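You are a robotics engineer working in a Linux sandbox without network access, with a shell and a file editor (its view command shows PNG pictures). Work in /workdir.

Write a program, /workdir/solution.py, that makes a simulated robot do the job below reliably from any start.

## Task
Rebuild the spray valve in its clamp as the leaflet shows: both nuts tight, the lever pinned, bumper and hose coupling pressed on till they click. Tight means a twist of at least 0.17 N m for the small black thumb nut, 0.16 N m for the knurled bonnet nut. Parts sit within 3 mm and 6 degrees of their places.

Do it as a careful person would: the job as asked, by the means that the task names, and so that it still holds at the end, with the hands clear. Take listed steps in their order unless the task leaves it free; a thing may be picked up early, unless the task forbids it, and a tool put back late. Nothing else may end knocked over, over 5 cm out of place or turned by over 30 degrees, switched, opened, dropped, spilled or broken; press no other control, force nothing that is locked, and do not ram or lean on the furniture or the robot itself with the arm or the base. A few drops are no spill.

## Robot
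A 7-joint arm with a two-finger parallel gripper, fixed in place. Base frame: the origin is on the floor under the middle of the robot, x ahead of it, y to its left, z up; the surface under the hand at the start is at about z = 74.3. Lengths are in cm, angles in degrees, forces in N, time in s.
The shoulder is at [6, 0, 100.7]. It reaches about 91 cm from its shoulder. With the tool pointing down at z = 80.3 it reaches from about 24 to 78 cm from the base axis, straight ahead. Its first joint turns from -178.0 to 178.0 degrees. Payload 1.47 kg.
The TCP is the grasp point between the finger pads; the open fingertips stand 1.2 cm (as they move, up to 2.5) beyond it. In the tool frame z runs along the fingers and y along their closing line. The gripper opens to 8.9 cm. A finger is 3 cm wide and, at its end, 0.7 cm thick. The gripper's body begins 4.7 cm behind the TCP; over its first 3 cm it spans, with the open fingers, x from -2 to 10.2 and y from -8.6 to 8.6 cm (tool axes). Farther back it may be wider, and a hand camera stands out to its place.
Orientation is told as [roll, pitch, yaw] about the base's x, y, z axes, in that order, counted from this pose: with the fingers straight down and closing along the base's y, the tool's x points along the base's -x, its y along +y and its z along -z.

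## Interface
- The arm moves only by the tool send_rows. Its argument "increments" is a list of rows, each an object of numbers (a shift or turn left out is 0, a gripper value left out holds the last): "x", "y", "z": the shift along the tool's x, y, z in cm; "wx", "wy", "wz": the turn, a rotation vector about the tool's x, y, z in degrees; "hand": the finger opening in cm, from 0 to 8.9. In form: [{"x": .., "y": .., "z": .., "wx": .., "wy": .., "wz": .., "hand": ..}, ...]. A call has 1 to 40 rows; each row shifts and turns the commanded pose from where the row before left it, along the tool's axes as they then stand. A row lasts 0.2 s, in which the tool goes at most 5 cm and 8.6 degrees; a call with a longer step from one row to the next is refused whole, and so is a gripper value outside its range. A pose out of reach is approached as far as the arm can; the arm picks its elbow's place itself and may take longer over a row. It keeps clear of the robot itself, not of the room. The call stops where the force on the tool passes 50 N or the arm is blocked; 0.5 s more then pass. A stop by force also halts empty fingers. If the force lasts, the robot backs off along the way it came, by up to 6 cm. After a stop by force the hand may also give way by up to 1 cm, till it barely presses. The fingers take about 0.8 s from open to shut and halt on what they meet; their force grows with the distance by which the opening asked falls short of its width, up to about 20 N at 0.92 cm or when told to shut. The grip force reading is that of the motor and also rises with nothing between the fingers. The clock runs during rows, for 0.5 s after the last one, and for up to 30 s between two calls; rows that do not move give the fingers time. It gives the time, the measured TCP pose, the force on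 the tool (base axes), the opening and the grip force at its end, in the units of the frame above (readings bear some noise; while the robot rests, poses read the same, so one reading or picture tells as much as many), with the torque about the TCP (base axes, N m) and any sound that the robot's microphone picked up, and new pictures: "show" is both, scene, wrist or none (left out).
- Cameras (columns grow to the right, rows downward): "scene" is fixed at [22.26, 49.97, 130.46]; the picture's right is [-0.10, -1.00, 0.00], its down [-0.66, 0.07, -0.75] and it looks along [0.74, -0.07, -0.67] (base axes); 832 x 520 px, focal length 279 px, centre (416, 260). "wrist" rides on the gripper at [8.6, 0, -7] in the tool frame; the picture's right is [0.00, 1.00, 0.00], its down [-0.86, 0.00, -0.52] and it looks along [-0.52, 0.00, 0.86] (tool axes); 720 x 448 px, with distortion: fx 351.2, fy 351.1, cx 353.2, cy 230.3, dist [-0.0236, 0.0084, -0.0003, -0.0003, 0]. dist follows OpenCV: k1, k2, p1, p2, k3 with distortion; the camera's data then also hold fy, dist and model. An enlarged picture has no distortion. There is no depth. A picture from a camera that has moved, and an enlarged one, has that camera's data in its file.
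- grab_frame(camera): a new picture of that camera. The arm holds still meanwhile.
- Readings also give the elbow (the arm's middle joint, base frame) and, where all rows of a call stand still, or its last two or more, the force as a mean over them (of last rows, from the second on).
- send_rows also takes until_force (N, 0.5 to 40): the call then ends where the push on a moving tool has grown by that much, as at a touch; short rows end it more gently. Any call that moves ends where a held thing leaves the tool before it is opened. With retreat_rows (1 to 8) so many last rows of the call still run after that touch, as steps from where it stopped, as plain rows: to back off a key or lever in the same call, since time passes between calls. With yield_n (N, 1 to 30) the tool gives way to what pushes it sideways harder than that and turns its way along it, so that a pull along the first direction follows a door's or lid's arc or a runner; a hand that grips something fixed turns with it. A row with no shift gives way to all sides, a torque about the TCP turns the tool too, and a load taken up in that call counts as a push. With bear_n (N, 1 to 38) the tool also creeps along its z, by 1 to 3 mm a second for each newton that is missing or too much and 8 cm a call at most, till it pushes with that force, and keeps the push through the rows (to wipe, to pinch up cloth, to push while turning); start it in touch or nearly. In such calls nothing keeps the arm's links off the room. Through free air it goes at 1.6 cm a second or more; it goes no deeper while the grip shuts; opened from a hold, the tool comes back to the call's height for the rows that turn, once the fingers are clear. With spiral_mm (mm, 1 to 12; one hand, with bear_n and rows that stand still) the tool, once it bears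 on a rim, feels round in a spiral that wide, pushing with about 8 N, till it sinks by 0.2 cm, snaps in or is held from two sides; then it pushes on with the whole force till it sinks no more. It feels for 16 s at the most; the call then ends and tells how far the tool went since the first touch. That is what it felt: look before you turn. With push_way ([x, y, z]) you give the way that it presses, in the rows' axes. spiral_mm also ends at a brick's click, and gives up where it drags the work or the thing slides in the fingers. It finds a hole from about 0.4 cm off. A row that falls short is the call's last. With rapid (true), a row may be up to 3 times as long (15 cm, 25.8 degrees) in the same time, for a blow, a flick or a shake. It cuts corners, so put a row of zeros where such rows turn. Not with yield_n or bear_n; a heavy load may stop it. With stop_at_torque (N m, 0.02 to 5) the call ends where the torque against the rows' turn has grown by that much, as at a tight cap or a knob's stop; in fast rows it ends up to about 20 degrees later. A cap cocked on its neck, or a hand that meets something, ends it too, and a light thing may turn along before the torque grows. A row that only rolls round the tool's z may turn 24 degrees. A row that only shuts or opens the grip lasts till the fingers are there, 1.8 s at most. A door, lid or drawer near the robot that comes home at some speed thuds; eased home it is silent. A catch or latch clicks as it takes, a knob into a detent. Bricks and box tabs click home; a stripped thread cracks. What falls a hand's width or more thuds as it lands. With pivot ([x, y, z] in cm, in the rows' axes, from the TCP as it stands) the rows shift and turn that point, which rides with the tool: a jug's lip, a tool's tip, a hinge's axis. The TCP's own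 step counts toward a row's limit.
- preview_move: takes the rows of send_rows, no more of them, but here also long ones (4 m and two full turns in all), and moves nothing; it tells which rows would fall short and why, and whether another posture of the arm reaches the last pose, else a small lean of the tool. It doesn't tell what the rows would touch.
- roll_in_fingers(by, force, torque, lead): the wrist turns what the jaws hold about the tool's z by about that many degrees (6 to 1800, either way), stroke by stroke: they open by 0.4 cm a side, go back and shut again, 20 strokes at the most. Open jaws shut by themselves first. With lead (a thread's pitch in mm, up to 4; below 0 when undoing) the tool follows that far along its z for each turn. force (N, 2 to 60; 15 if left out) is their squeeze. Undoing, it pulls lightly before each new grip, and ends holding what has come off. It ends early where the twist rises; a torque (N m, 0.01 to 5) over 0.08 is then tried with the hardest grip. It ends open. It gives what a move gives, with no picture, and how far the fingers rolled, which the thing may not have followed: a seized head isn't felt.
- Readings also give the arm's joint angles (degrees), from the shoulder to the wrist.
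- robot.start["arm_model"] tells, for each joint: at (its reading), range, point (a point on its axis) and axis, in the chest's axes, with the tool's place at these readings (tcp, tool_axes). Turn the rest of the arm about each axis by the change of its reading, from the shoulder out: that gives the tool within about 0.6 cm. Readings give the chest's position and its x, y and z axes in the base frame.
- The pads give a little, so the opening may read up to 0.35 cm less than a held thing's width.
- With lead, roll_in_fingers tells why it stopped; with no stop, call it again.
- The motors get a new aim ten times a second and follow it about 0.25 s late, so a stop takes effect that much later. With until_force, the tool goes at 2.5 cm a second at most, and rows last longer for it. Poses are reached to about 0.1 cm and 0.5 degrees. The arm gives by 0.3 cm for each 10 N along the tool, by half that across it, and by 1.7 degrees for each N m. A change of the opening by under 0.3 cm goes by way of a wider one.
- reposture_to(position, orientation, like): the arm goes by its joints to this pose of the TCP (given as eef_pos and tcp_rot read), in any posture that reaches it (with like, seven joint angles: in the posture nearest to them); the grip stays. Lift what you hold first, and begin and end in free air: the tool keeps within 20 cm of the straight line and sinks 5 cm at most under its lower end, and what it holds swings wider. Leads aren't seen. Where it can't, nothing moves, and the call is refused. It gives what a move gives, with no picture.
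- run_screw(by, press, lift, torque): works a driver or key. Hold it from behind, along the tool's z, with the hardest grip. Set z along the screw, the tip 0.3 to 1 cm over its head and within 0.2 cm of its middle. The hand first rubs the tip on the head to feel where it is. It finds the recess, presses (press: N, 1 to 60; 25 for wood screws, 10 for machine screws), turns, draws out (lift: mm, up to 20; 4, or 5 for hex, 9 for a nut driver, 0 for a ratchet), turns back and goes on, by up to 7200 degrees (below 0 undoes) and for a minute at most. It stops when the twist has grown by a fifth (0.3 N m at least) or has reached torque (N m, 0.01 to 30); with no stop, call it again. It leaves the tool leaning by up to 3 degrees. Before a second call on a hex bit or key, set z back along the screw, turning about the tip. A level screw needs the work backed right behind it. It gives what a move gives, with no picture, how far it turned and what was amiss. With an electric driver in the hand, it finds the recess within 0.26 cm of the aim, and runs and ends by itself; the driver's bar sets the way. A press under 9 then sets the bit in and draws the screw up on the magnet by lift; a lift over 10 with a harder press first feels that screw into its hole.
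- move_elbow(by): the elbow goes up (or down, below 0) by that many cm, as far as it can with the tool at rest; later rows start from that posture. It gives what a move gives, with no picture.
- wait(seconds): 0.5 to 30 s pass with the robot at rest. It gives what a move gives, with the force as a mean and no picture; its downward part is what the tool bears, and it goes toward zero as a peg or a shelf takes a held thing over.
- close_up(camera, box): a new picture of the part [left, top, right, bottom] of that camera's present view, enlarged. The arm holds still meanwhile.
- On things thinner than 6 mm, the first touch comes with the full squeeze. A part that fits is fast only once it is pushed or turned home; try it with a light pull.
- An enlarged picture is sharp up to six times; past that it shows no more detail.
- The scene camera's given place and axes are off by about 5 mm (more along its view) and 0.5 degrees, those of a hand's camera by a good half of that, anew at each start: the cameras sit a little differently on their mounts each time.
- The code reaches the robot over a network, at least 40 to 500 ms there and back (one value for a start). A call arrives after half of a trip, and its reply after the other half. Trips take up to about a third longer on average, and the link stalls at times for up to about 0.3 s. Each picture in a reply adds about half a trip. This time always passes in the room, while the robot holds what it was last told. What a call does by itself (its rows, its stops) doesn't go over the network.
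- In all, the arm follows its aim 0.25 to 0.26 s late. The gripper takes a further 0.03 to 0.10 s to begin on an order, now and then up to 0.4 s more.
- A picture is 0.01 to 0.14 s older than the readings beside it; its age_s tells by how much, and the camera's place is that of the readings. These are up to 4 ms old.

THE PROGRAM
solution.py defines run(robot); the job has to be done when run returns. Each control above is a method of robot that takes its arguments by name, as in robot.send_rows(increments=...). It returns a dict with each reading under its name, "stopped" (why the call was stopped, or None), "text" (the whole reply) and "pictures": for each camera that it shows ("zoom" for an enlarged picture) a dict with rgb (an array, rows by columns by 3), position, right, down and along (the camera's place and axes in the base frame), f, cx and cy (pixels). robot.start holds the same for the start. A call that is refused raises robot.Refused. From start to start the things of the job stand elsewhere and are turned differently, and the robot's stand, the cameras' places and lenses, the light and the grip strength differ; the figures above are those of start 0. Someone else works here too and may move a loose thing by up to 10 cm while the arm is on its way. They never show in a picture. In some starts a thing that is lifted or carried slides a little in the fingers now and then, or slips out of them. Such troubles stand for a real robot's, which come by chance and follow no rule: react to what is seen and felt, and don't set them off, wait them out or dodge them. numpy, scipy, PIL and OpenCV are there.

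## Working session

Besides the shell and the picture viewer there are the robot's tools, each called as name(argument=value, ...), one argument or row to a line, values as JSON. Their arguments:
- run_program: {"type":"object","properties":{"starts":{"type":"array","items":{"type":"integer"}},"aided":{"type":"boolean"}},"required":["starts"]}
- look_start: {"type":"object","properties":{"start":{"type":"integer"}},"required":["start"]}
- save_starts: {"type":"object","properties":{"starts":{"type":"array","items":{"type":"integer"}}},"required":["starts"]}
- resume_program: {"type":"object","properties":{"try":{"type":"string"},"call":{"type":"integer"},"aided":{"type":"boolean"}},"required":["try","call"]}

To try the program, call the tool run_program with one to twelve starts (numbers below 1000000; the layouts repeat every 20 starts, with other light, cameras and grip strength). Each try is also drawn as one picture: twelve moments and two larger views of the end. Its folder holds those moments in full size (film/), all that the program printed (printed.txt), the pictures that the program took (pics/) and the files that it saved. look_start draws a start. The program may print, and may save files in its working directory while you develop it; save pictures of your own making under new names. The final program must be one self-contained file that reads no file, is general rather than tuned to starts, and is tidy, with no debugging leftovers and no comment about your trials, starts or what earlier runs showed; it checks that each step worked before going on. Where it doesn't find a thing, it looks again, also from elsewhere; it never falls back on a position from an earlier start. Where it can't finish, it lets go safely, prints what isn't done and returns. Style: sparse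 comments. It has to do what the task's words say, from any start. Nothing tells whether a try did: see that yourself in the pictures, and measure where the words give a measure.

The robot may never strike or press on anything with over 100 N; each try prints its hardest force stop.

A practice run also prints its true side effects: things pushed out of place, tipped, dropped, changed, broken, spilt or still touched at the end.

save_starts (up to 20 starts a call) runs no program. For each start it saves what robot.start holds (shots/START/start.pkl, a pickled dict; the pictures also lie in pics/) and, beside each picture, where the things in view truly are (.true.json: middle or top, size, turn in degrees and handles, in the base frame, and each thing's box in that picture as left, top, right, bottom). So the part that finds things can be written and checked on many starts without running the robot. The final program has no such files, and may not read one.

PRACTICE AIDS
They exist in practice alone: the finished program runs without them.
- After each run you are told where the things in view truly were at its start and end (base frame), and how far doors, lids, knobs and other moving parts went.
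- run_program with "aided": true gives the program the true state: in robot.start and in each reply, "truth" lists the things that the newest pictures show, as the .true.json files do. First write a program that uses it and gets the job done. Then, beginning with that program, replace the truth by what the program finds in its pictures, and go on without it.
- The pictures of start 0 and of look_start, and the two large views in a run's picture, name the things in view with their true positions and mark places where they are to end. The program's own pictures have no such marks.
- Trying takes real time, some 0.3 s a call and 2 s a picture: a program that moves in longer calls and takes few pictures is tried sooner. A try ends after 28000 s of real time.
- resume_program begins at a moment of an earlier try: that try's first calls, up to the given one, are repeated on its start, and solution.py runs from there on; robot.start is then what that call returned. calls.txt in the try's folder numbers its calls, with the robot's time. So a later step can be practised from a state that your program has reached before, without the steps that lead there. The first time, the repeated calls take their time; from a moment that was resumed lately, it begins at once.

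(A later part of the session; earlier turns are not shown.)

View /tmp/spot.png

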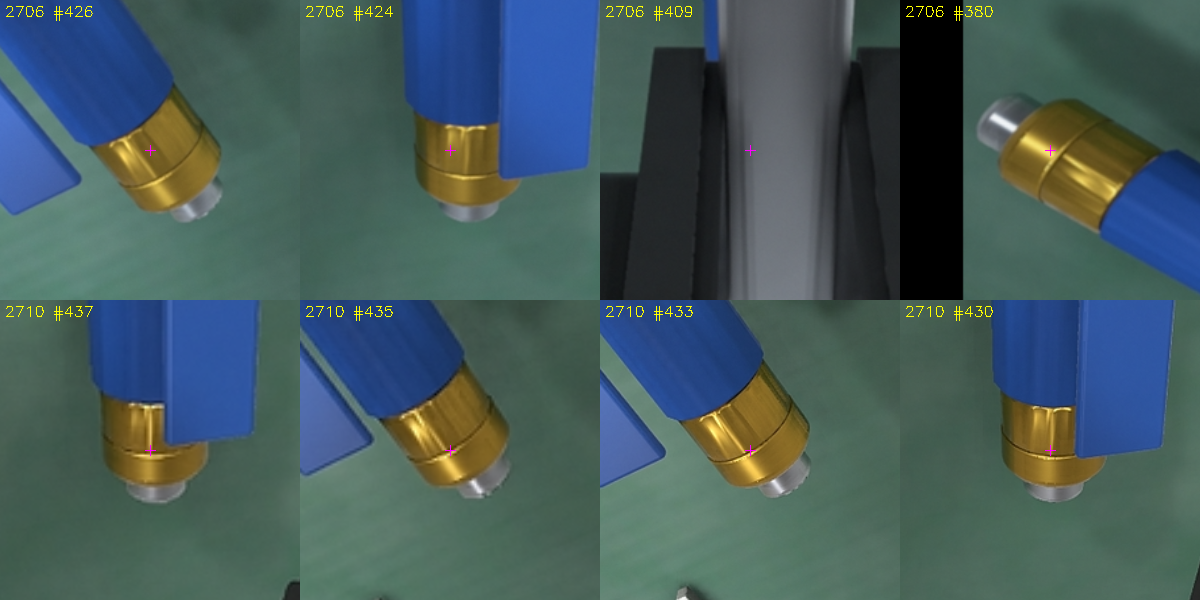

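View /workdir/runs/055_start52715/film.png

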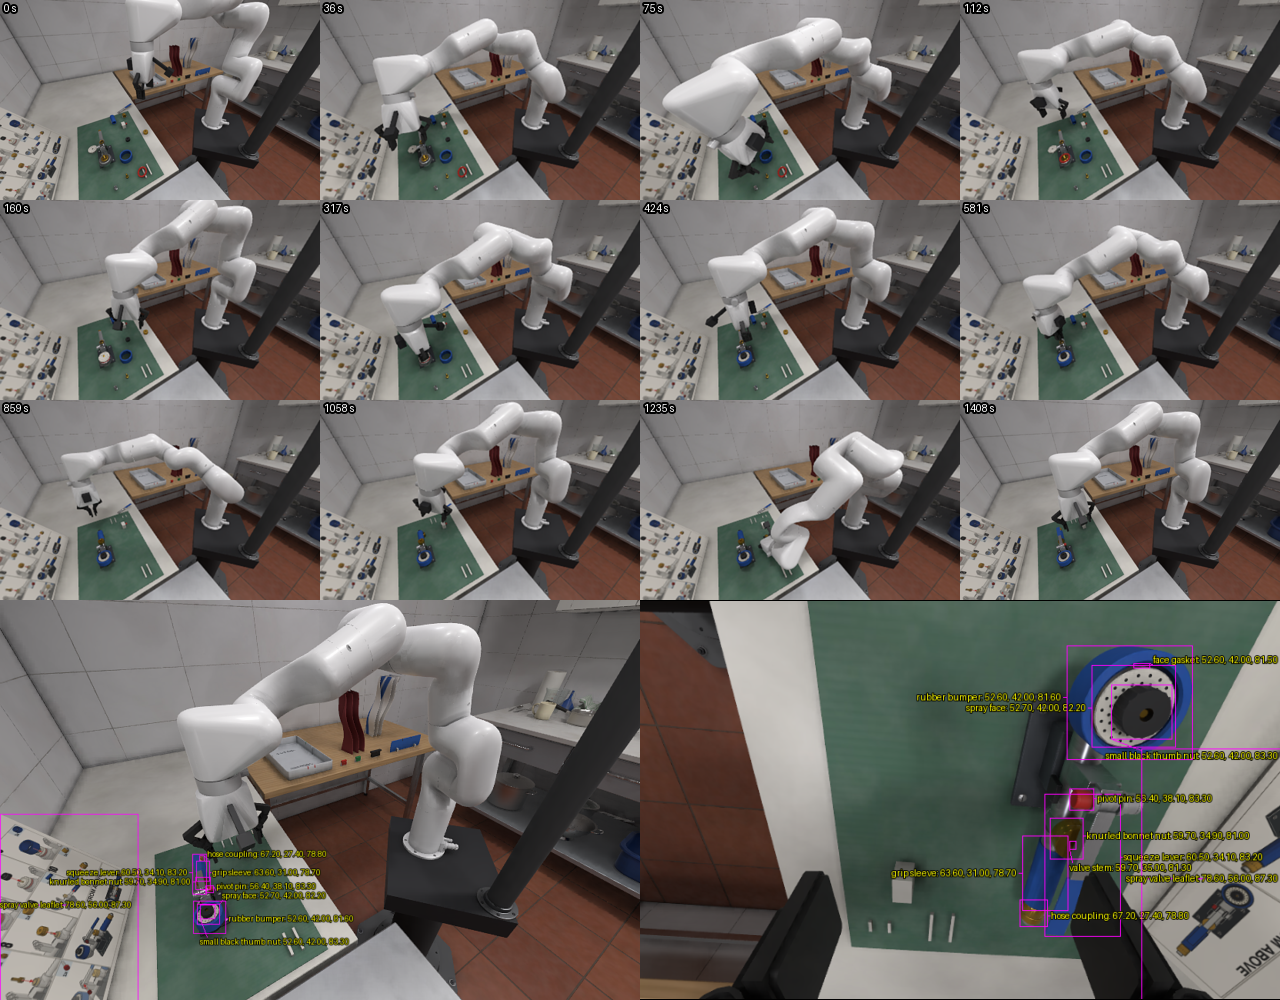

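```bash
cd /workdir; wc -l runs/055_start52715/calls.txt; head -5 runs/055_start52715/calls.txt; ls runs/055_start52715/pics | wc -l; wc -l dev/p[0-9]_*.py; cat dev/cp.sh dev/lg.sh
```

```text
780 runs/055_start52715/calls.txt
1 2.0 s reposture_to
2 2.1 s close_up
3 5.3 s reposture_to
4 5.4 s close_up
5 5.5 s close_up
420
   194 dev/p0_head.py
   244 dev/p1_vision.py
   228 dev/p2_arm.py
   102 dev/p3_model.py
   297 dev/p4_parts.py
   343 dev/p5_bench.py
   259 dev/p6_grasp.py
   364 dev/p7_job.py
  2031 total
#!/bin/bash
f=/workdir/runs/$1/log.txt; n=$(grep -n "measure ${2:-coupling}" $f | head -1 | cut -d: -f1); m=$(grep -n "== ${3:-lever}" $f | cut -d: -f1)
sed -n "${n},${m}p" $f | grep -v -E "close_up|repo" | sed -E -e "s/'mean force'[^]]*\],? ?//" -e 's/  */ /g' -e 's/ \[(-?[0-9]+, ){6}-?[0-9]+\]//' -e 's/: the force on the tool changed.*tool got//' -e 's/\[ /[/g' | cut -c1-210
#!/bin/bash
# lg.sh run from [to]
awk -v a=$2 -v b=${3:-99999} '{ if ($1+0>0) n=$1+0; if (n>=a && n<=b) print }' /workdir/runs/$1/log.txt | grep -v -E '^[0-9]+ close_up|^(time|eef_pos|tcp_rot|contact_force|moment|grip_width|gripper_force|joint angles|elbow|chest)' | sed -e "s/ {position.*} \[/ [/" -e "s/{'mean force'[^}]*}//" -e 's/  */ /g' -e 's/\[ /[/g' | if [ -z "$J" ]; then sed -E 's/ \[(-?[0-9]+, ){6}-?[0-9]+\]//'; else cat; fi | cut -c1-${W:-230}
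```

```bash
cd /workdir; cat dev/p7_job.py
```

```text
# ---------------------------------------------------------------- the job

PROBES = [(0, 0), (0.09, 0), (-0.09, 0), (0, 0.07), (0, -0.07), (0.18, 0), (-0.18, 0),
          (0.08, 0.08), (-0.08, -0.08), (0.08, -0.08), (-0.08, 0.08), (0.28, 0), (-0.28, 0), (0, 0.15), (0, -0.15),
          (0.39, 0), (-0.39, 0)]
PITCHES = {THUMB_NUT: 1.0, BONNET_NUT: 1.5}
PROOF_TORQUES = (0.28, 0.28, 0.28, 0.21, 0.21)
CLICKING = {BUMPER: 8, COUPLING: 14}        # the push that brings each from its click to its stop


class Hand:
    """Takes a part, keeps track of it in the fingers and lets it go."""

    def __init__(self, arm, bench):
        self.arm, self.bench = arm, bench
        self.part = self.plan = self.held = None

    def pick(self, part, plan, way_out):
        arm, bench = self.arm, self.bench
        tool = plan.start @ plan.grasp
        height = fingertip(plan.opening) - (tool.inv() @ plan.start)(part.points)[:, 2].min()
        arm.travel(tool + -tool.axis * (height + 1.0), hand=plan.opening, until_force=8)
        arm.settle(tool + -tool.axis * (height + 1.0), 0.2)
        view = arm.picture(plan.start(part.centre), part.radius + 1.2)
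        screens = bench.screens(part, plan.start(part.centre)[2] - arm.level)
        fit = fit_part([view], part, plan.start, [0.15] * 3 + [0] * 3, 0.3, screens)
        in_sight = fit.length > 3 * part.radius or part is FACE and plan.start.axis[2] > 0.95
        if in_sight and fit.quality < 0.25:
            raise Trouble(f"the {part.name} is no longer where it was")
        arm.move(tool, step=0.5, until_force=5)
        arm.settle(tool, 0.11)
        if not arm.at(tool, 0.35):
            raise Trouble(f"the fingers met something near the {part.name}")
        arm.grip(0)
        if not -0.5 < arm.opening - plan.width < 0.15:
            raise Trouble(f"the fingers did not close on the {part.name}")
        self.part, self.plan = part, plan
        self.held = Pose(arm.pose.inv()(plan.start.p) * [1, 0, 1], plan.grasp.R.T)
        del bench.places[part]
        if way_out.any() and not self.move(tool + Z * way_out[2], tool + way_out, step=0.5, until_force=15):
            self.release()
            raise Trouble(f"the {part.name} is stuck")
        self.move(tool + way_out + -tool.axis * 3, step=1, rest=0)

    def check_hold(self):
        arm, part = self.arm, self.part
        if arm.opening < self.plan.width / 2 or "left the tool" in str(arm.stopped):
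            below = arm.pose(self.held(part.centre))
            below[2] = self.bench.level_at(below)
            pose = Pose(below, self.bench.valve.R) @ part.rests[0]
            self.bench.places[part] = pose + flat(below - pose(part.centre))
            self.part = None
            raise Trouble(f"the {part.name} slipped out")

    def move(self, *poses, **options):
        free = self.arm.move(*poses, **options)
        self.check_hold()
        return free

    def carry(self, pose):
        try:
            self.arm.glide(pose)
        finally:
            self.check_hold()

    def measure(self):
        """Corrects the part's pose in the fingers from a picture."""
        arm, part = self.arm, self.part
        view = arm.picture(arm.pose(self.held(part.centre)), part.radius + 1.0)
        expected = view.tool @ self.held
        fit = fit_part([view], part, expected, [0.1, 0.02, 0.03, 3 * (part is GASKET), 0, 0], 0.22)
        loose = fit_part([view], part, expected, [0.3, 0.02, 0.3, 3 * (part is GASKET), 8, 0], 0.55)
        fit = loose if loose.quality > fit.quality + 0.2 else fit
        if fit.quality > 0.45 and fit.length > 3 and part is not LEVER:
            self.held = view.tool.inv() @ fit.pose

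    def tool_at(self, goal, short=0.0):
        return goal @ (self.held.inv() + short * Z)

    def short_of(self, goal):
        return float((goal.inv() @ self.arm.pose)(self.held.p)[2])

    def press(self, goal, force):
        self.move(self.tool_at(goal, min(self.short_of(goal), 0) - 0.4 - force / 9), step=0.15, until_force=force)

    def regrip(self, goal):
        """Lets a part that its seat already guides line up with it."""
        arm, short = self.arm, self.short_of(goal)
        arm.grip(self.plan.width + 0.6)
        arm.grip(0)
        self.check_hold()
        self.held = arm.pose.inv() @ goal @ Pose(short * Z)

    def release(self, back=4.0):
        arm = self.arm
        arm.grip(self.plan.width + 0.9)
        self.part = None
        arm.move(arm.pose + -arm.pose.axis * back, step=1.5)

    def slide(self, part, start, end):
        arm = self.arm
        arm.travel(start + -start.axis * 5, hand=0, until_force=8)
        arm.move(start, step=0.5, until_force=4)
        if arm.at(start):
            arm.move(end, step=0.3, until_force=6)
            self.bench.places[part] += flat(arm.pose.p - start.p) * 0.85
            arm.move(arm.pose + -0.4 * unit(end.p - start.p), rest=0)
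        arm.move(arm.pose + -arm.pose.axis * 4, step=1.5)

    def set_down(self, goal):
        part, tool = self.part, self.tool_at(goal)
        self.carry(tool + 0.8 * Z)
        self.move(tool + -0.9 * Z, step=0.2, until_force=3)
        self.bench.places[part] = goal
        self.release()

    def lower(self):
        """Sets the part down as it is held, as near to a free spot as the arm gets in a straight line."""
        arm, part = self.arm, self.part
        middle = arm.pose(self.held(part.centre))
        if middle[2] > arm.level + 11:
            self.move(arm.pose + flat(self.bench.free_spots(part, middle)[0] - middle), step=1.5, until_force=8)
        self.move(Pose(flat(arm.pose.p) + arm.level * Z, arm.pose.R), step=0.5, until_force=4)
        self.bench.places[part] = arm.pose @ self.held
        self.release()


class Job:
    def __init__(self, robot):
        self.arm = Arm(robot)
        self.bench = Bench(self.arm)
        self.hand = Hand(self.arm, self.bench)
        self.shunned, self.misses = [], 0
        self.brought, self.fast = set(), set()

    def take(self, planner, plan):
        self.shunned.append(plan.start @ plan.grasp)
        self.misses += 1
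        self.hand.pick(planner.part, plan, planner.way_out(plan))
        self.shunned.pop()
        self.misses = self.bench.troubles[planner.part] = 0

    def neighbours(self, part, pose, reach):
        """The loose parts within reach of the part at this pose, the nearest first."""
        body = cKDTree(pose(part.points)[:, :2])
        gaps = [(body.query(place(other.points)[:, :2])[0].min(), other) for other, place in self.bench.places.items()
                if other is not part and other not in self.bench.seated]
        return [other for gap, other in sorted(gaps, key=first) if gap < reach]

    def put_aside(self, part):
        pose = self.bench.locate(part)
        planner = Planner(self.bench, part, self.shunned)
        plan = planner.to_bench(pose)
        if plan:
            self.take(planner, plan)
            self.hand.set_down(plan.goal)
        return bool(plan)

    def clear_way(self, part):
        """Moves aside the loose parts that this one, once seated, would shut in."""
        bench, seat = self.bench, self.bench.valve @ part.seat
        for other in self.neighbours(part, seat, 3.5):
            later = Planner(bench, other, added=seat(part.points)).to_bench(bench.places[other])
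            if not later or later.cost > 8:
                self.put_aside(other)

    def fetch(self, part, pose):
        """Takes the part in a grip that suits its seat; where it lies badly, it is moved first."""
        moved = False
        for _ in range(6):
            pose = pose or self.bench.locate(part)
            planner = Planner(self.bench, part, self.shunned)
            direct = planner.to_seat(pose)
            detour = planner.to_bench(pose) if not direct or direct.cost > 8 and not moved else None
            plan = direct if direct and not (detour and detour.cost + 3 < direct.cost) else detour
            stroke = planner.stroke(pose) if not plan or self.misses > 2 else None
            if stroke:
                self.shunned.append(stroke[0])
                self.misses = 1
                self.hand.slide(part, *stroke)
            elif plan:
                self.take(planner, plan)
                if plan is direct:
                    return plan.goal
                self.hand.set_down(plan.goal)
                moved = True
            elif not any(map(self.put_aside, self.neighbours(part, pose, 6))):
                raise Trouble(f"the fingers have no way to the {part.name}")
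            pose = None
        raise Trouble(f"the {part.name} could not be taken in a useful grip")

    def feed(self, goal):
        """Feels the held part into its seat; gives the seat as it was felt."""
        arm, hand, part = self.arm, self.hand, self.hand.part
        sideways = abs(goal.axis[2]) < 0.5
        hand.carry(hand.tool_at(goal, part.entry + 0.8) + Z * (2.5 if sideways else 3.7))
        hand.measure()
        short, force = part.entry + 0.3, 10 if part is SLEEVE else 6
        deepest = part.drop - {SPRING: 0, STEM: 0.55}.get(part, 0.3)
        for probe in PROBES:
            aim = goal + goal.R @ [*probe, 0]
            hand.move(hand.tool_at(aim, short), step=1.5)
            arm.settle(hand.tool_at(aim, short))
            hand.move(hand.tool_at(aim, deepest), step=0.2, until_force=force)
            if part is STEM and hand.short_of(goal) < -0.35:
                self.undo(SPRING)
                raise Trouble("the stem feels no spring under it")
            if hand.short_of(goal) < part.drop + part.leeway:
                return aim
            if part is SLEEVE and hand.short_of(goal) < 5.5:
                hand.regrip(goal)
            short = hand.short_of(goal) + 0.3
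            hand.move(hand.tool_at(aim, short), rest=0)
        self.shunned.append(arm.pose)
        if part is PIN:
            self.undo(LEVER)
        raise Trouble(f"the {part.name} did not go in")

    def undo(self, part):
        self.bench.seated.remove(part)
        (self.brought if part is SPRING else self.fast).discard(part)

    def press_home(self, goal):
        """Presses the part on till it clicks, tries it with a light pull and presses it up to its stop."""
        arm, hand, part = self.arm, self.hand, self.hand.part
        forces = [10, 16, 22, 30]
        while "snap" not in arm.heard and "click" not in arm.heard:
            if not forces:
                raise Trouble(f"the {part.name} did not click")
            hand.press(goal, forces.pop(0))
        self.fast.add(part)
        home = hand.short_of(goal)
        hand.move(hand.tool_at(goal, home + 0.6), step=0.05, until_force=3)
        if hand.short_of(goal) > home + 0.3:
            self.fast.remove(part)
            raise Trouble(f"the {part.name} came off again")
        hand.press(goal, CLICKING[part])

    def nest_lever(self, goal):
        """Slides the lever's eye, just clear of the fork's floor, up to the backstop."""
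        hand = self.hand
        tool = hand.tool_at(goal, hand.short_of(goal) + 0.07)
        hand.move(tool, rest=2)
        hand.move(tool + -0.9 * self.bench.valve.R[:, 0], step=0.1, until_force=5)
        self.fast.add(LEVER)

    def tighten(self, nut, short):
        """Turns the nut down and proves its twist; tells whether its thread took."""
        arm, width = self.arm, nut.holds[0].width
        grasp = Pose(Z * (0.3 + fingertip(width)), DOWN)
        tool = min((pose @ grasp for pose in rolled(nut, self.bench.valve @ nut.seat)),
                   key=lambda pose: abs(arm.twist(pose) - 180))
        arm.travel(tool + 3 * Z, hand=width + 1.0)
        arm.move(tool + short * Z, until_force=5)
        arm.settle(tool + short * Z)
        for _ in range(4):
            arm.call("roll_in_fingers", by=900, lead=PITCHES[nut] * (arm.pose.p[2] > tool.p[2]), torque=0.2)
            if arm.stopped:
                break
        took = bool(arm.stopped)
        for torque in PROOF_TORQUES * took:
            rolled_by = arm.call("roll_in_fingers", by=60, torque=torque)["fingers rolled"]
            if abs(rolled_by) < 6 and "twist" in str(arm.stopped):
                self.fast.add(nut)
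                break
        arm.move(arm.pose + 4 * Z)
        return took

    def insert(self, part, pose):
        arm, bench, hand = self.arm, self.bench, self.hand
        goal = self.fetch(part, pose)
        self.brought.add(part)
        self.fast.discard(part)
        arm.heard = ""
        goal = self.feed(goal + 0.2 * bench.valve.R[:, 0] * (part is LEVER))
        if part in CLICKING:
            self.press_home(goal)
        if part is LEVER:
            self.nest_lever(goal)
        bench.places[part] = bench.valve @ part.seat
        hand.release()

    def advance(self, part):
        """Looks how far the part has got and does what it needs next."""
        bench, pose = self.bench, None
        if part in self.brought:
            pose = bench.at_seat(part)
        else:
            self.clear_way(part)
        short = bench.short_of_seat(part, pose) if pose else np.inf
        if short < 0.3 and (part in self.fast or part not in (*PITCHES, *CLICKING, LEVER)):
            bench.places[part] = bench.valve @ part.seat
            bench.seated.append(part)
        elif part in PITCHES and short < part.drop + 0.25:
            if not self.tighten(part, short):
                bench.places[part] = pose.turned(part.centre, 180 * X)
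                self.insert(part, bench.places[part])
        else:
            if pose:
                bench.places[part] = pose
            self.insert(part, pose if short < np.inf else None)

    def recover(self):
        """Backs out of a failed step and sets down what the fingers hold."""
        arm, hand = self.arm, self.hand
        if not hand.part:
            arm.grip(arm.opening + 1.0)
            arm.move(arm.pose + -arm.pose.axis * 3)
            return
        part, plan = hand.part, hand.plan
        engaged = norm(hand.tool_at(plan.goal).p - arm.pose.p) < part.entry + 0.5
        if engaged and not hand.move(hand.tool_at(plan.goal, part.entry + 0.8), step=0.5, until_force=15):
            hand.release()
            return
        try:
            hand.set_down(Planner(self.bench, part).spare_place(plan))
        except Trouble:
            if not hand.part:
                raise
            self.shunned += [plan.start @ plan.grasp, plan.goal @ plan.grasp]
            hand.lower()

    def left(self):
        return [part for part in PARTS if part not in self.bench.seated]

    def persist(self, step):
        """Does the step; after trouble, gets the hand free again."""
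        for action in (step, self.recover, self.recover, self.recover):
            try:
                action()
                return action is step
            except (Trouble, ArithmeticError, LookupError, ValueError, cv2.error) as trouble:
                print(f"Trouble: {trouble}.")
        raise GiveUp("the hand did not get free")

    def assemble(self):
        for step in (self.bench.find_valve, self.bench.survey):
            if not any(self.persist(step) for _ in range(3)):
                raise GiveUp("the bench could not be surveyed")
        steps = dict.fromkeys(PARTS, 0)
        while self.left():
            part = self.left()[0]
            steps[part] += 1
            if steps[part] > 20:
                raise GiveUp(f"the {part.name} would not go into its place")
            self.bench.troubles[part] += not self.persist(lambda: self.advance(part))

    def stand_clear(self):
        if self.hand.part:
            self.hand.lower()
        self.arm.rise()


def run(robot):
    job = Job(robot)
    try:
        job.assemble()
        print("The valve is rebuilt.")
    except GiveUp as reason:
        print(f"Stopped: {reason}. Not done: {', '.join(part.name for part in job.left())}.")
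    try:
        job.stand_clear()
    except Trouble as trouble:
        print(f"The hand may not be clear: {trouble}.")
```

```bash
cd /workdir; cat dev/p6_grasp.py dev/p2_arm.py
```

```text
# ---------------------------------------------------------------- choosing a grasp

SPOTS = np.stack(np.meshgrid(np.arange(-26, 27) * 0.08, [0.0], np.arange(-2.0, 0.6, 0.04)), -1).reshape(-1, 3)
LEANS = sorted(range(-175, 181, 5), key=abs)
STEEPEST = 61


@dataclass
class Plan:
    cost: float
    start: Pose                 # the part where it lies, turned so that the fingers close along its y
    grasp: Pose                 # the tool in that frame
    width: float
    opening: float
    goal: Pose = None           # the part where it is to go, turned likewise


def hand_blocks(width, opening):
    """Boxes (x0, x1, y0, y1, z1) round the hand, mirrored in y and endless behind; the pads come first."""
    tip, inner, outer = fingertip(width), width / 2, opening / 2
    return np.array([(-1.5, 1.5, inner, outer + 0.72, tip), (-1.5, 1.5, inner, outer + 1.4, tip - 2),
                     (-1.75, 1.75, inner, outer + 2, tip - 3.3), (-2, 2, -1, 5.3 + 0.9 * outer, tip - 4.8),
                     (-2, 3.7, -1, 5.2, -4.2), (3, 10.8, -1, 4.6, -6), (-5.7, 0, -1, 1.8, -7), (-5, 5, -1, 5, -11)])


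def clearance(tool, blocks, points):
    x, y, z = tool.inv()(points).T[:, :, None]
    x0, x1, y0, y1, z1 = blocks.T
    y = abs(y)
    return float(np.maximum(np.maximum(np.maximum(x0 - x, x - x1), np.maximum(y0 - y, y - y1)), z - z1).min(initial=9))


def pad_corners(width):
    tip = fingertip(width)
    return np.array([(x, side * (width / 2 + y), tip - z)
                     for x, side, y, z in product((-1.5, 1.5), (-1, 1), (0, 0.72), (0, 2))])


def pad_margin(points):
    """How far inside a finger's outline these points lie; z counts from the fingertip."""
    x, z = abs(points[..., 0]), points[..., 2]
    return np.minimum(1.5 - x, -z)


def pad_spots(hold, R, floor):
    """Places of the tool, turned by R in the part's frame, at which the pads hold it, with their costs.

    They come in three groups, each with the best first: anywhere on the pads, and near either edge.
    The pads stay where the pose floor gives them a positive z.
    """
    middle, length = np.array([hold.x, 0, (hold.low + hold.high) / 2]), hold.high - hold.low
    line = SPOTS[:, None] + np.linspace(-0.5, 0.5, 15)[:, None] * length * (turn(-X * hold.roll) @ R)[2]
    overlap = np.clip(np.minimum(pad_margin(line), 2.5 + line[..., 2]) / 0.35, 0, 1).mean(1)
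    places = middle - (SPOTS + fingertip(hold.width) * Z) @ R.T
    costs = hold.cost - 2 * np.log(overlap + 1e-6) + 0.4 * abs(SPOTS[:, 0]) - 0.2 * SPOTS[:, 2]
    lowest = floor(places)[:, 2] + (pad_corners(hold.width) @ (floor.R @ R)[2]).min()
    fine = (overlap * length > 0.1) & (lowest > -0.02)
    for point in hold.wider:
        fine &= pad_margin(SPOTS + (point - middle) @ R) < -0.15
    for group in (fine, fine & (SPOTS[:, 0] > 0.9), fine & (SPOTS[:, 0] < -0.9)):
        order = np.argsort(costs[group])
        if len(order):
            yield places[group][order], costs[group][order]


def rolled(part, pose):
    return [pose @ Pose(R=turn(Z * roll)) for roll in range(0, 360, 360 if part is LEVER else 10)]


class Planner:
    """Weighs the ways to take a part and bring it somewhere, by reach, room and firmness."""

    def __init__(self, bench, part, shunned=(), added=np.zeros((0, 3))):
        self.bench, self.arm, self.part, self.shunned = bench, bench.arm, part, shunned
        self.points = np.vstack([bench.obstacles(part), added])

    def near(self, pose):
        points = self.points[np.linalg.norm(self.points - pose.p, axis=1) < 22]
        return points[np.unique(np.round(points / 0.3), axis=0, return_index=True)[1]]

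    def reach_cost(self, tool):
        tilt = angle(tool.axis, -Z)
        strain = self.arm.strain(tool) if tilt < STEEPEST else np.inf
        if strain > 1.2 or not self.bench.clears_leaflet(tool):
            return np.inf
        failures = sum(norm(tool.p - other.p) < 3 and np.trace(tool.R.T @ other.R) > 2.8 for other in self.shunned)
        return 4 * strain ** 2 + tilt / 20 + 5 * failures

    def room_cost(self, tool, blocks, points):
        corners = [(x, side * y1, z1) for x0, x1, _, y1, z1 in blocks[-7:] for x in (x0, x1) for side in (-1, 1)]
        room = min(clearance(tool, blocks, points), tool(corners)[:, 2].min() - self.arm.level - 0.2)
        if room > -0.1 and self.arm.strain(tool) > 0.3:
            room = min(room, clearance(self.arm.within_reach(tool + -6 * tool.axis), blocks, points))
        return np.inf if room < -0.1 else 3 * max(0.0, 1 - room / 0.8) ** 2 + 6 * max(0.0, 1 - room / 0.2)

    def handy(self, poses, grasp, limit):
        """Those poses of the part that the arm reaches for less than the limit, with their costs, the best first."""
        options = [(self.reach_cost(pose @ grasp), pose) for pose in poses]
        return sorted([option for option in options if option[0] < limit], key=first)

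    def picks(self, start, groups, hold, R, points):
        floor = self.part.cradle
        for (places, costs), (gap, price) in product(groups, ((1.4, 0), (0.8, 0.6))):
            tips = start(np.vstack([pad_corners(hold.width), pad_corners(hold.width + gap)]) @ R.T + places[0])
            lowest = (tips[:, 2] - self.bench.level_at(tips, -0.2)).min() + (places - places[0]) @ start.R[2]
            k = np.argmax(lowest > floor)
            grasp = Pose(places[k], R)
            cost = costs[k] + price + self.reach_cost(start @ grasp)
            if lowest[k] > floor and cost < np.inf:
                room = self.room_cost(start @ grasp, hand_blocks(hold.width, hold.width + gap), points)
                yield Plan(cost + room, start, grasp, hold.width, hold.width + gap)
                if room == 0 and price == 0:
                    break

    def place(self, plan, goals, way, points, limit):
        """The plan with the handiest of the goals, if that costs less than the limit."""
        blocks, best = hand_blocks(plan.width, plan.width + 0.9)[1:], None
        for rough, goal in goals:
            if plan.cost + rough - 0.3 > limit:
                break
            tools = [goal @ (plan.grasp + shift) for shift in way]
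            cost = plan.cost + max(self.reach_cost(tool) for tool in tools)
            if cost < limit:
                cost += max(self.room_cost(tool, blocks, points) for tool in tools)
                if cost < limit:
                    best, limit = replace(plan, cost=cost, goal=goal), cost
        return best

    def best(self, pose, goals, way, holds, floor, leans=LEANS):
        part, best, limit = self.part, None, 40.0
        starts = rolled(part, pose)
        if part.reversible:
            starts += rolled(part, pose.turned(part.centre, 180 * Y))
            starts = [start for start in starts if start.axis @ self.bench.valve.R @ part.seat.axis > -0.5]
        here, there = self.near(pose), self.near(goals[0])
        for hold, lean, back in product(holds, leans, (0, 180)[:1 + (part is LEVER)]):
            R = turn(X * hold.roll) @ turn(Z * back) @ DOWN @ turn(Y * lean)
            rough = Pose(np.array([hold.x, 0, (hold.low + hold.high) / 2]) - 1.5 * R[:, 2], R)
            beginnings = self.handy(starts, rough, limit - hold.cost)
            ends = self.handy(goals, rough, limit - hold.cost - beginnings[0][0]) if beginnings else []
            groups, plans = list(pad_spots(hold, R, floor)) if ends else [], []
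            for cost, start in beginnings if groups else []:
                if cost - 0.3 < min([limit - ends[0][0]] + [plan.cost for plan in plans]):
                    plans += self.picks(start, groups, hold, R, here)
            for plan in sorted(plans, key=lambda plan: plan.cost)[:3]:
                best = self.place(plan, ends, way, there, limit) or best
                limit = best.cost if best else limit
        return best

    def to_seat(self, pose):
        part = self.part
        goals, way = rolled(part, self.bench.valve @ part.seat), (part.drop * Z, (part.entry + 0.5) * Z)
        leans = [lean for lean in LEANS if abs(lean) <= part.lean]
        return self.best(pose, goals, way, part.holds[:1], Pose(-part.bare * Z), leans)

    def rightable(self, pose, points):
        """Whether the hand can come at the top end of a part that lies so."""
        R = attitude(heading(pose.axis)) @ turn(Y * 52)
        tool = Pose(pose(self.part.centre) + 0.8 * Z - 2 * R[:, 2], R)
        return self.reach_cost(tool) + self.room_cost(tool, hand_blocks(3, 4)[3:], points) < 7

    def landings(self, near):
        """For each way of setting the part down, the best first: that way and its poses on a free spot."""
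        part = self.part
        for landing, spot in product(part.landings, self.bench.free_spots(part, near)):
            for roll in (0, 180) if abs(landing.axis[2]) < 0.5 and part is not LEVER else (0,):
                way = landing @ Pose(R=turn(Z * roll))
                poses = [Pose(spot, turn(Z * yaw)) @ way for yaw in range(0, 360, 20)]
                poses = [pose + flat(spot - pose(part.points.mean(0))) for pose in poses]
                if part.landings[0].axis[2] == 1 and abs(way.axis[2]) < 0.2:
                    points = self.near(Pose(spot))
                    poses = [pose for pose in poses if self.rightable(pose, points)]
                if poses:
                    yield way, poses

    def to_bench(self, pose):
        """Onto a free spot, the right way up or else so that it falls so or the next grasp can right it."""
        for way, goals in self.landings(pose.p):
            plan = self.best(pose, goals, [0 * Z], self.part.holds, way + -0.08 * Z)
            if plan:
                return plan
        return None

    def spare_place(self, plan):
        """Where to set the part down out of the grip that it is in."""
        for way, goals in self.landings(plan.start.p):
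            lift = Z * max(0.0, 0.1 - (way @ plan.grasp)(pad_corners(plan.width))[:, 2].min())
            goals = self.handy([goal + lift for goal in goals], plan.grasp, np.inf)
            best = self.place(plan, goals, [0 * Z], self.near(goals[0][1]), np.inf) if goals else None
            if best:
                return best.goal
        return plan.start

    def way_out(self, plan):
        """The shortest sideways shift after which the part can be drawn up."""
        tool, body = plan.start @ plan.grasp, plan.start(self.part.points)
        if body[:, 2].min() > self.arm.level + 2.5:
            seat = self.bench.valve @ self.part.seat
            return seat.axis * max(0.5, self.part.entry + 0.6 - (seat.inv()(body))[:, 2].min())
        if self.part is PIN and plan.start.p[2] > self.arm.level + 1.2:
            return 3.3 * plan.start.axis
        points = self.near(plan.start)
        points = points[points[:, 2] > body[:, 2].min() + 0.4]
        beside, above = cKDTree(points), cKDTree(points[points[:, 2] > body[:, 2].max() + 0.3])
        blocks = hand_blocks(plan.width, plan.width)
        for length, bearing in [(0, 0)] + list(product((1, 2, 4, 6, 8, 10), range(0, 360, 20))):
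            way = turn(Z * bearing) @ X
            slide = [0.4 * Z + way * s for s in np.arange(1, length + 0.1, 0.5)]
            lift = [way * length - tool.axis * s for s in np.arange(0.5, 10, 0.4)]
            if (all(above.query(body + shift)[0].min() > 0.35 for shift in lift)
                    and all(beside.query(body + shift)[0].min() > 0.35 and self.arm.strain(tool + shift) < 1.2
                            and clearance(tool + shift, blocks, points) > 0.1 for shift in slide)):
                return way * length + 0.4 * Z * (length > 0)
        return np.zeros(3)

    def slides(self, pose):
        """The ways in which the part can slide to more room or within easier reach, as (gain, way, length)."""
        bench, body, middle = self.bench, pose(self.part.points), pose(self.part.points).mean(0)
        feet = body[body[:, 2] < body[:, 2].min() + 0.2]
        points = self.near(pose)
        beside, plan_view = cKDTree(points[points[:, 2] > feet[:, 2].max()]), cKDTree(points[:, :2])

        def ease(point):
            room = min(plan_view.query(point[:2])[0], self.part.extent + 4, 13 - bench.valve.inv()(point)[1])
            return room - 0.6 * max(0.0, abs(norm(flat(point - self.arm.shoulder)) - 50) - 14)

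        gap, level = min(0.3, beside.query(body)[0].min() - 0.1), max(bench.level_at(feet).max(), feet[:, 2].min())
        for way in (bench.valve.R @ turn(Z * bearing) @ X for bearing in range(0, 360, 30)):
            length = 0
            while (length < 6 and beside.query(body + way * (length + 0.5))[0].min() > gap
                   and bench.level_at(feet + way * (length + 0.5)).max() < level + 0.15
                   and bench.holds(middle + way * (length + 6))):
                length += 0.5
            for length in np.arange(length, 1.4, -1.5):
                yield ease(middle + way * length) - ease(middle), way, length

    def stroke(self, pose):
        """Where the shut fingertips begin and end a stroke that slides the part to a better place."""
        body, points, blocks = pose(self.part.points), self.near(pose), hand_blocks(0, 0)
        middle, best = body.mean(0), (np.inf, None)
        attitudes = [attitude(yaw, turn(Z * bearing) @ X * tilt) for yaw in range(0, 360, 45)
                     for tilt in (0, 15, 30, 45, 58) for bearing in range(0, 360 if tilt else 1, 45)]
        for (gain, way, length), R in product(sorted(self.slides(pose), key=first)[::-1], attitudes):
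            corners = pad_corners(0) @ R.T
            tip = corners[corners[:, 2] < corners[:, 2].min() + 0.3].mean(0) * [1, 1, 0] + corners[:, 2].min() * Z
            track = middle + np.arange(-2.5, length)[:, None] * way
            height = max(self.bench.level_at(track, -1.2).max(), body[:, 2].min()) + 0.12
            touch = Pose(flat(middle) + height * Z - tip, R)
            cost = -gain + self.reach_cost(touch)
            if cost > best[0] or height > body[:, 2].max() - 0.2:
                continue
            back = next((s for s in np.arange(1, 9, 0.5) if clearance(touch + -s * way, blocks, body) > 0.4), None)
            if back:
                tools = [touch + s * way for s in np.linspace(-back, length + 0.6 - back, 4)]
                cost = -gain + max(self.reach_cost(tool) + self.room_cost(tool, blocks, points) for tool in tools)
                best = min(best, (cost, (tools[0], tools[-1])), key=first)
        return best[1]


# ---------------------------------------------------------------- the arm

MOUNT = Pose(CAMERA_AT, Rotation.from_matrix(CAMERA_AXES).as_matrix())
OPEN = 8.9
CARRY, SWING = 15.5, 18.0
HAND_CORNERS = np.array([(x, side * y, z) for side in (-1, 1) for x, y, z in (
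    (1.5, 5.2, 2.5), (-1.5, 5.2, 2.5), (2, 8.6, -5), (-2, 8.6, -5), (10.8, 4.6, -6), (10.8, 4.6, -10), (-5.7, 1.8, -7),
    (5, 5, -25), (-5, 5, -25))])
WRIST_LENGTH, WRIST_OFFSET, ARM_LENGTH = 24.7, 7.6, 63.5


def attitude(yaw, tilt=(0, 0, 0)):
    return turn(tilt) @ turn(Z * yaw) @ DOWN


def yaw_of(R):
    return heading((R[1, 1] - R[0, 0], -R[1, 0] - R[0, 1]))


def tilt_of(R):
    return turn_of(swing(-Z, R[:, 2]))


def rows_through(start, poses, step, turn_step=8.0):
    rows = []
    for end in poses:
        shift, spin = end.p - start.p, turn_of(start.R.T @ end.R)
        count = int(max(norm(shift) / step, norm(spin) / turn_step)) + 1
        R = start.R
        for _ in range(count):
            rows.append(dict(zip(("x", "y", "z", "wx", "wy", "wz"), (np.r_[R.T @ shift, spin] / count).tolist())))
            R = R @ turn(spin / count)
        start = end
    return rows


def stated_camera(picture):
    axes = np.array([picture["right"], picture["down"], picture["along"]]).T
    return Pose(picture["position"], Rotation.from_matrix(axes).as_matrix())


class Arm:
    """Moves and pictures, all in the frame in which the wrist camera's places are told."""

    def __init__(self, robot):
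        self.robot = robot
        start = robot.start
        self.shoulder = np.array(start["chest position"]) + start["arm_model"]["point"][0]
        self.level = 74.3
        self.mount_error = np.zeros(6)
        self.balance = 1.0
        self.offsets = []
        self.heard = ""
        self.note(start)
        self.aim = self.reading

    def note(self, reply):
        self.reading = Pose(reply["eef_pos"], Rotation.from_euler("xyz", reply["tcp_rot"], True).as_matrix() @ DOWN)
        self.pose = self.reading + self.offset()
        self.opening = reply["grip_width"]
        self.force, self.stopped = np.array(reply["contact_force"]), reply["stopped"]
        self.heard += str(reply.get("heard", ""))

    def offset(self):
        return np.median(self.offsets, 0) if self.offsets else np.zeros(3)

    def call(self, name, **arguments):
        try:
            reply = getattr(self.robot, name)(**arguments)
        except self.robot.Refused as refusal:
            raise Trouble(f"{name} was refused: {refusal}")
        if "eef_pos" in reply:
            self.note(reply)
            self.aim = self.reading
        return reply

    def flange(self, pose):
        return pose.p - WRIST_LENGTH * pose.axis - self.shoulder

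    def twist(self, pose):
        """The hand's turn against the arm; the last joint's dead zone lies round 0."""
        return (yaw_of(pose.R) - heading(self.flange(pose))) % 360

    def wrist(self, pose):
        """The wrist joint's place, from the shoulder."""
        out = self.flange(pose)
        across = out - (out @ pose.axis) * pose.axis
        return out - across * (WRIST_OFFSET / norm(across))

    def strain(self, pose):
        """Zero for an easy pose, about one at the limits of the arm."""
        wrist = self.wrist(pose)
        stretch, level = norm(wrist), norm(wrist[:2])
        slope = atan2(wrist[2], level) - 0.23 - acos(min(1.0, (stretch ** 2 + 346) / (70.2 * stretch)))
        forearm, side = [wrist[0], wrist[1], level * np.tan(max(slope, -1.5))], np.cross(Z, wrist)
        backward = np.cross(forearm, pose.axis) @ side < 0
        bend = abs(90 - angle(side, pose.axis)) if backward else angle(forearm, pose.axis)
        return max(0.0, (stretch - ARM_LENGTH) / 2.5 + 1, (abs(self.twist(pose) - 180) - 115) / 35,
                   (30 - norm((self.flange(pose) - 7 * pose.axis)[:2])) / 8, min(1.0, (40 - bend) / 18))

    def within_reach(self, pose):
        out = flat(self.flange(pose))
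        return pose + unit(out) * (max(0.0, 22 - norm(out)) - 1.1 * max(0.0, norm(self.wrist(pose)) - ARM_LENGTH))

    def send(self, rows, **options):
        for k in range(0, len(rows), 40):
            self.call("send_rows", increments=rows[k:k + 40], **options)
            if self.stopped:
                break

    def move(self, *poses, step=3.0, hand=None, rest=1, **options):
        """Goes straight through the poses; tells whether nothing stopped it."""
        rows = rows_through(self.aim + self.offset(), poses, step) + [{} for _ in range(rest)]
        if hand is not None:
            rows[0]["hand"] = float(np.clip(hand, 0, OPEN))
        self.send(rows, **options)
        goal, push = poses[-1], norm(self.force)
        if not self.stopped and self.at(goal, 0.5 + 0.1 * push, 1.5 + 0.1 * push):
            miss = self.pose.p - goal.p
            drift = miss * max(0.0, 1 - 0.05 / (norm(miss) + 1e-6)) * (push < 2.5)
            self.aim = goal + (drift - self.offset())
        return not self.stopped

    def grip(self, opening):
        aim = self.aim
        self.send([{"hand": float(np.clip(opening, 0, OPEN))}, {}])
        if not self.stopped:
            self.aim = aim

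    def way_up(self, pose, height):
        """Back along the fingers, then straight up till the wrist is as high as over a TCP at this height."""
        lack = max(0.0, self.level + height + WRIST_LENGTH - self.shoulder[2] - self.flange(pose)[2])
        back = pose.axis * min(lack / max(-pose.axis[2], 0.1), 6 / (norm(pose.axis[:2]) + 1e-6))
        return [self.within_reach(pose + shift) for shift in (-back / 2, -back, lack * Z - flat(back))]

    def reposture(self, pose):
        """Goes by the joints, if it can into the usual posture; tells whether there was a way."""
        usual = [heading(self.flange(pose)), 20, 0, 95, 0, 70, 180 - self.twist(pose)]
        for posture in ({"like": usual}, {}):
            with suppress(Trouble):
                self.call("reposture_to", position=(pose.p - self.offset()).tolist(), **posture,
                          orientation=Rotation.from_matrix(pose.R @ DOWN).as_euler("xyz", True).tolist())
                if not self.stopped:
                    self.aim = pose + -self.offset()
                return True
        return False

    def upright(self, pose):
        return self.within_reach(Pose(flat(pose.p) + (self.level + SWING + 3) * Z, attitude(yaw_of(pose.R))))

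    def rise(self):
        way = self.way_up(self.pose, SWING)
        if not self.at(way[-1]) and not self.move(*way, rest=0):
            raise Trouble(f"the arm did not get up ({self.stopped})")

    def travel(self, goal, hand=None, **options):
        """Swings over everything on the bench and comes down on the goal."""
        self.rise()
        above, *down = self.way_up(goal, SWING)[::-1]
        if not self.reposture(above):
            self.move(self.upright(self.pose), step=2.0)
            if not self.reposture(self.upright(goal)):
                raise Trouble("the arm found no way there")
            down.insert(0, above)
        if not self.stopped and (not self.at(goal) or hand is not None and abs(hand - self.opening) > 0.2):
            self.move(*down, goal, hand=hand, rest=2, **options)
        if self.stopped or not self.at(goal, 0.8):
            raise Trouble(f"the arm did not get there ({self.stopped})")

    def glide(self, goal):
        """Like travel, but slowly and keeping what is held level, unless the hand leans far."""
        if max(angle(pose.axis, -Z) for pose in (self.pose, goal)) > 35:
            return self.travel(goal, step=2.0)
        (*up, top), (above, *down), ends = self.way_up(self.pose, CARRY), self.way_up(goal, CARRY)[::-1], []
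        for pose in (top, above):
            yaw = self.twist(pose) + heading(self.flange(pose))
            ends.append(np.r_[pose.p, yaw, turn(-Z * yaw) @ tilt_of(pose.R)])
        change = abs(ends[1] - ends[0])
        count = int(max(norm(change[:3]) / 1.9, (change[3] + norm(change[4:])) / 7.5)) + 1
        way = [self.within_reach(Pose(q[:3], turn(Z * q[3]) @ turn(q[4:]) @ DOWN))
               for q in np.linspace(*ends, count + 1)]
        if self.move(*up, *way, step=2.2, rest=0) and not self.at(above, 0.8):
            self.travel(goal, step=2.0)
        elif self.stopped or not self.move(*down, goal, step=2.0) or not self.at(goal, 0.8):
            raise Trouble(f"the arm did not get there ({self.stopped})")

    def at(self, goal, shift=0.6, spin=2.5):
        return norm(self.pose.p - goal.p) < shift and norm(turn_of(self.pose.R.T @ goal.R)) < spin

    def settle(self, goal, tolerance=0.08):
        """Takes out the drift that a longer move leaves."""
        for _ in range(3):
            if not self.at(goal, tolerance) and norm(self.force) < 2.5 and not self.stopped:
                self.move(goal)

    def camera_pose(self, target, eye, slack):
        """The handiest tool pose with the camera at eye and the target within slack degrees of its axis."""
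        poses = []
        for yaw in range(0, 360, 20):
            R = attitude(yaw)
            spin = turn_of(swing(R @ MOUNT.axis, target - eye))
            R = turn(unit(spin) * max(0.0, norm(spin) - slack)) @ R
            poses.append(Pose(eye - R @ MOUNT.p, R))
        return min(poses, key=self.effort)

    def effort(self, pose):
        return (12 * self.strain(pose) ** 2 + angle(pose.axis, -Z) / 8
                + abs(self.twist(pose) - self.twist(self.pose)) / 60)

    def picture(self, target=None, half=3.0):
        """The wrist camera's whole view, or the part of it within about half cm of the target."""
        middle, size, q = WRIST_SIZE / 2, WRIST_SIZE * 1.0, 28 * Z
        if target is not None:
            q = (self.pose @ MOUNT.nudged(self.mount_error)).inv()(target)
            size = WRIST_SIZE * float(np.clip(2 * half * 351 / max(q[2], 1) / WRIST_SIZE[1], 1 / 6, 1))
            middle = np.clip([353, 230] + 351 * q[:2] / max(q[2], 1), size / 2, WRIST_SIZE - size / 2)
        corners = np.clip(np.r_[middle - size / 2, middle + size / 2], 0, np.tile(WRIST_SIZE, 2))
        picture = self.call("close_up", camera="wrist", box=corners.tolist())["pictures"]["zoom"]
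        stated = stated_camera(picture)
        self.offsets.append(stated.p - self.reading(MOUNT.p))
        self.pose = stated @ MOUNT.inv()
        return View(picture, stated.nudged(self.mount_error), self.pose, self.opening, self.balance, max(q[2], 5))

    def look(self, target, eye, half=None, slack=20):
        self.travel(self.within_reach(self.camera_pose(target, eye, slack)), hand=OPEN)
        return self.picture() if half is None else self.picture(target, half)
```

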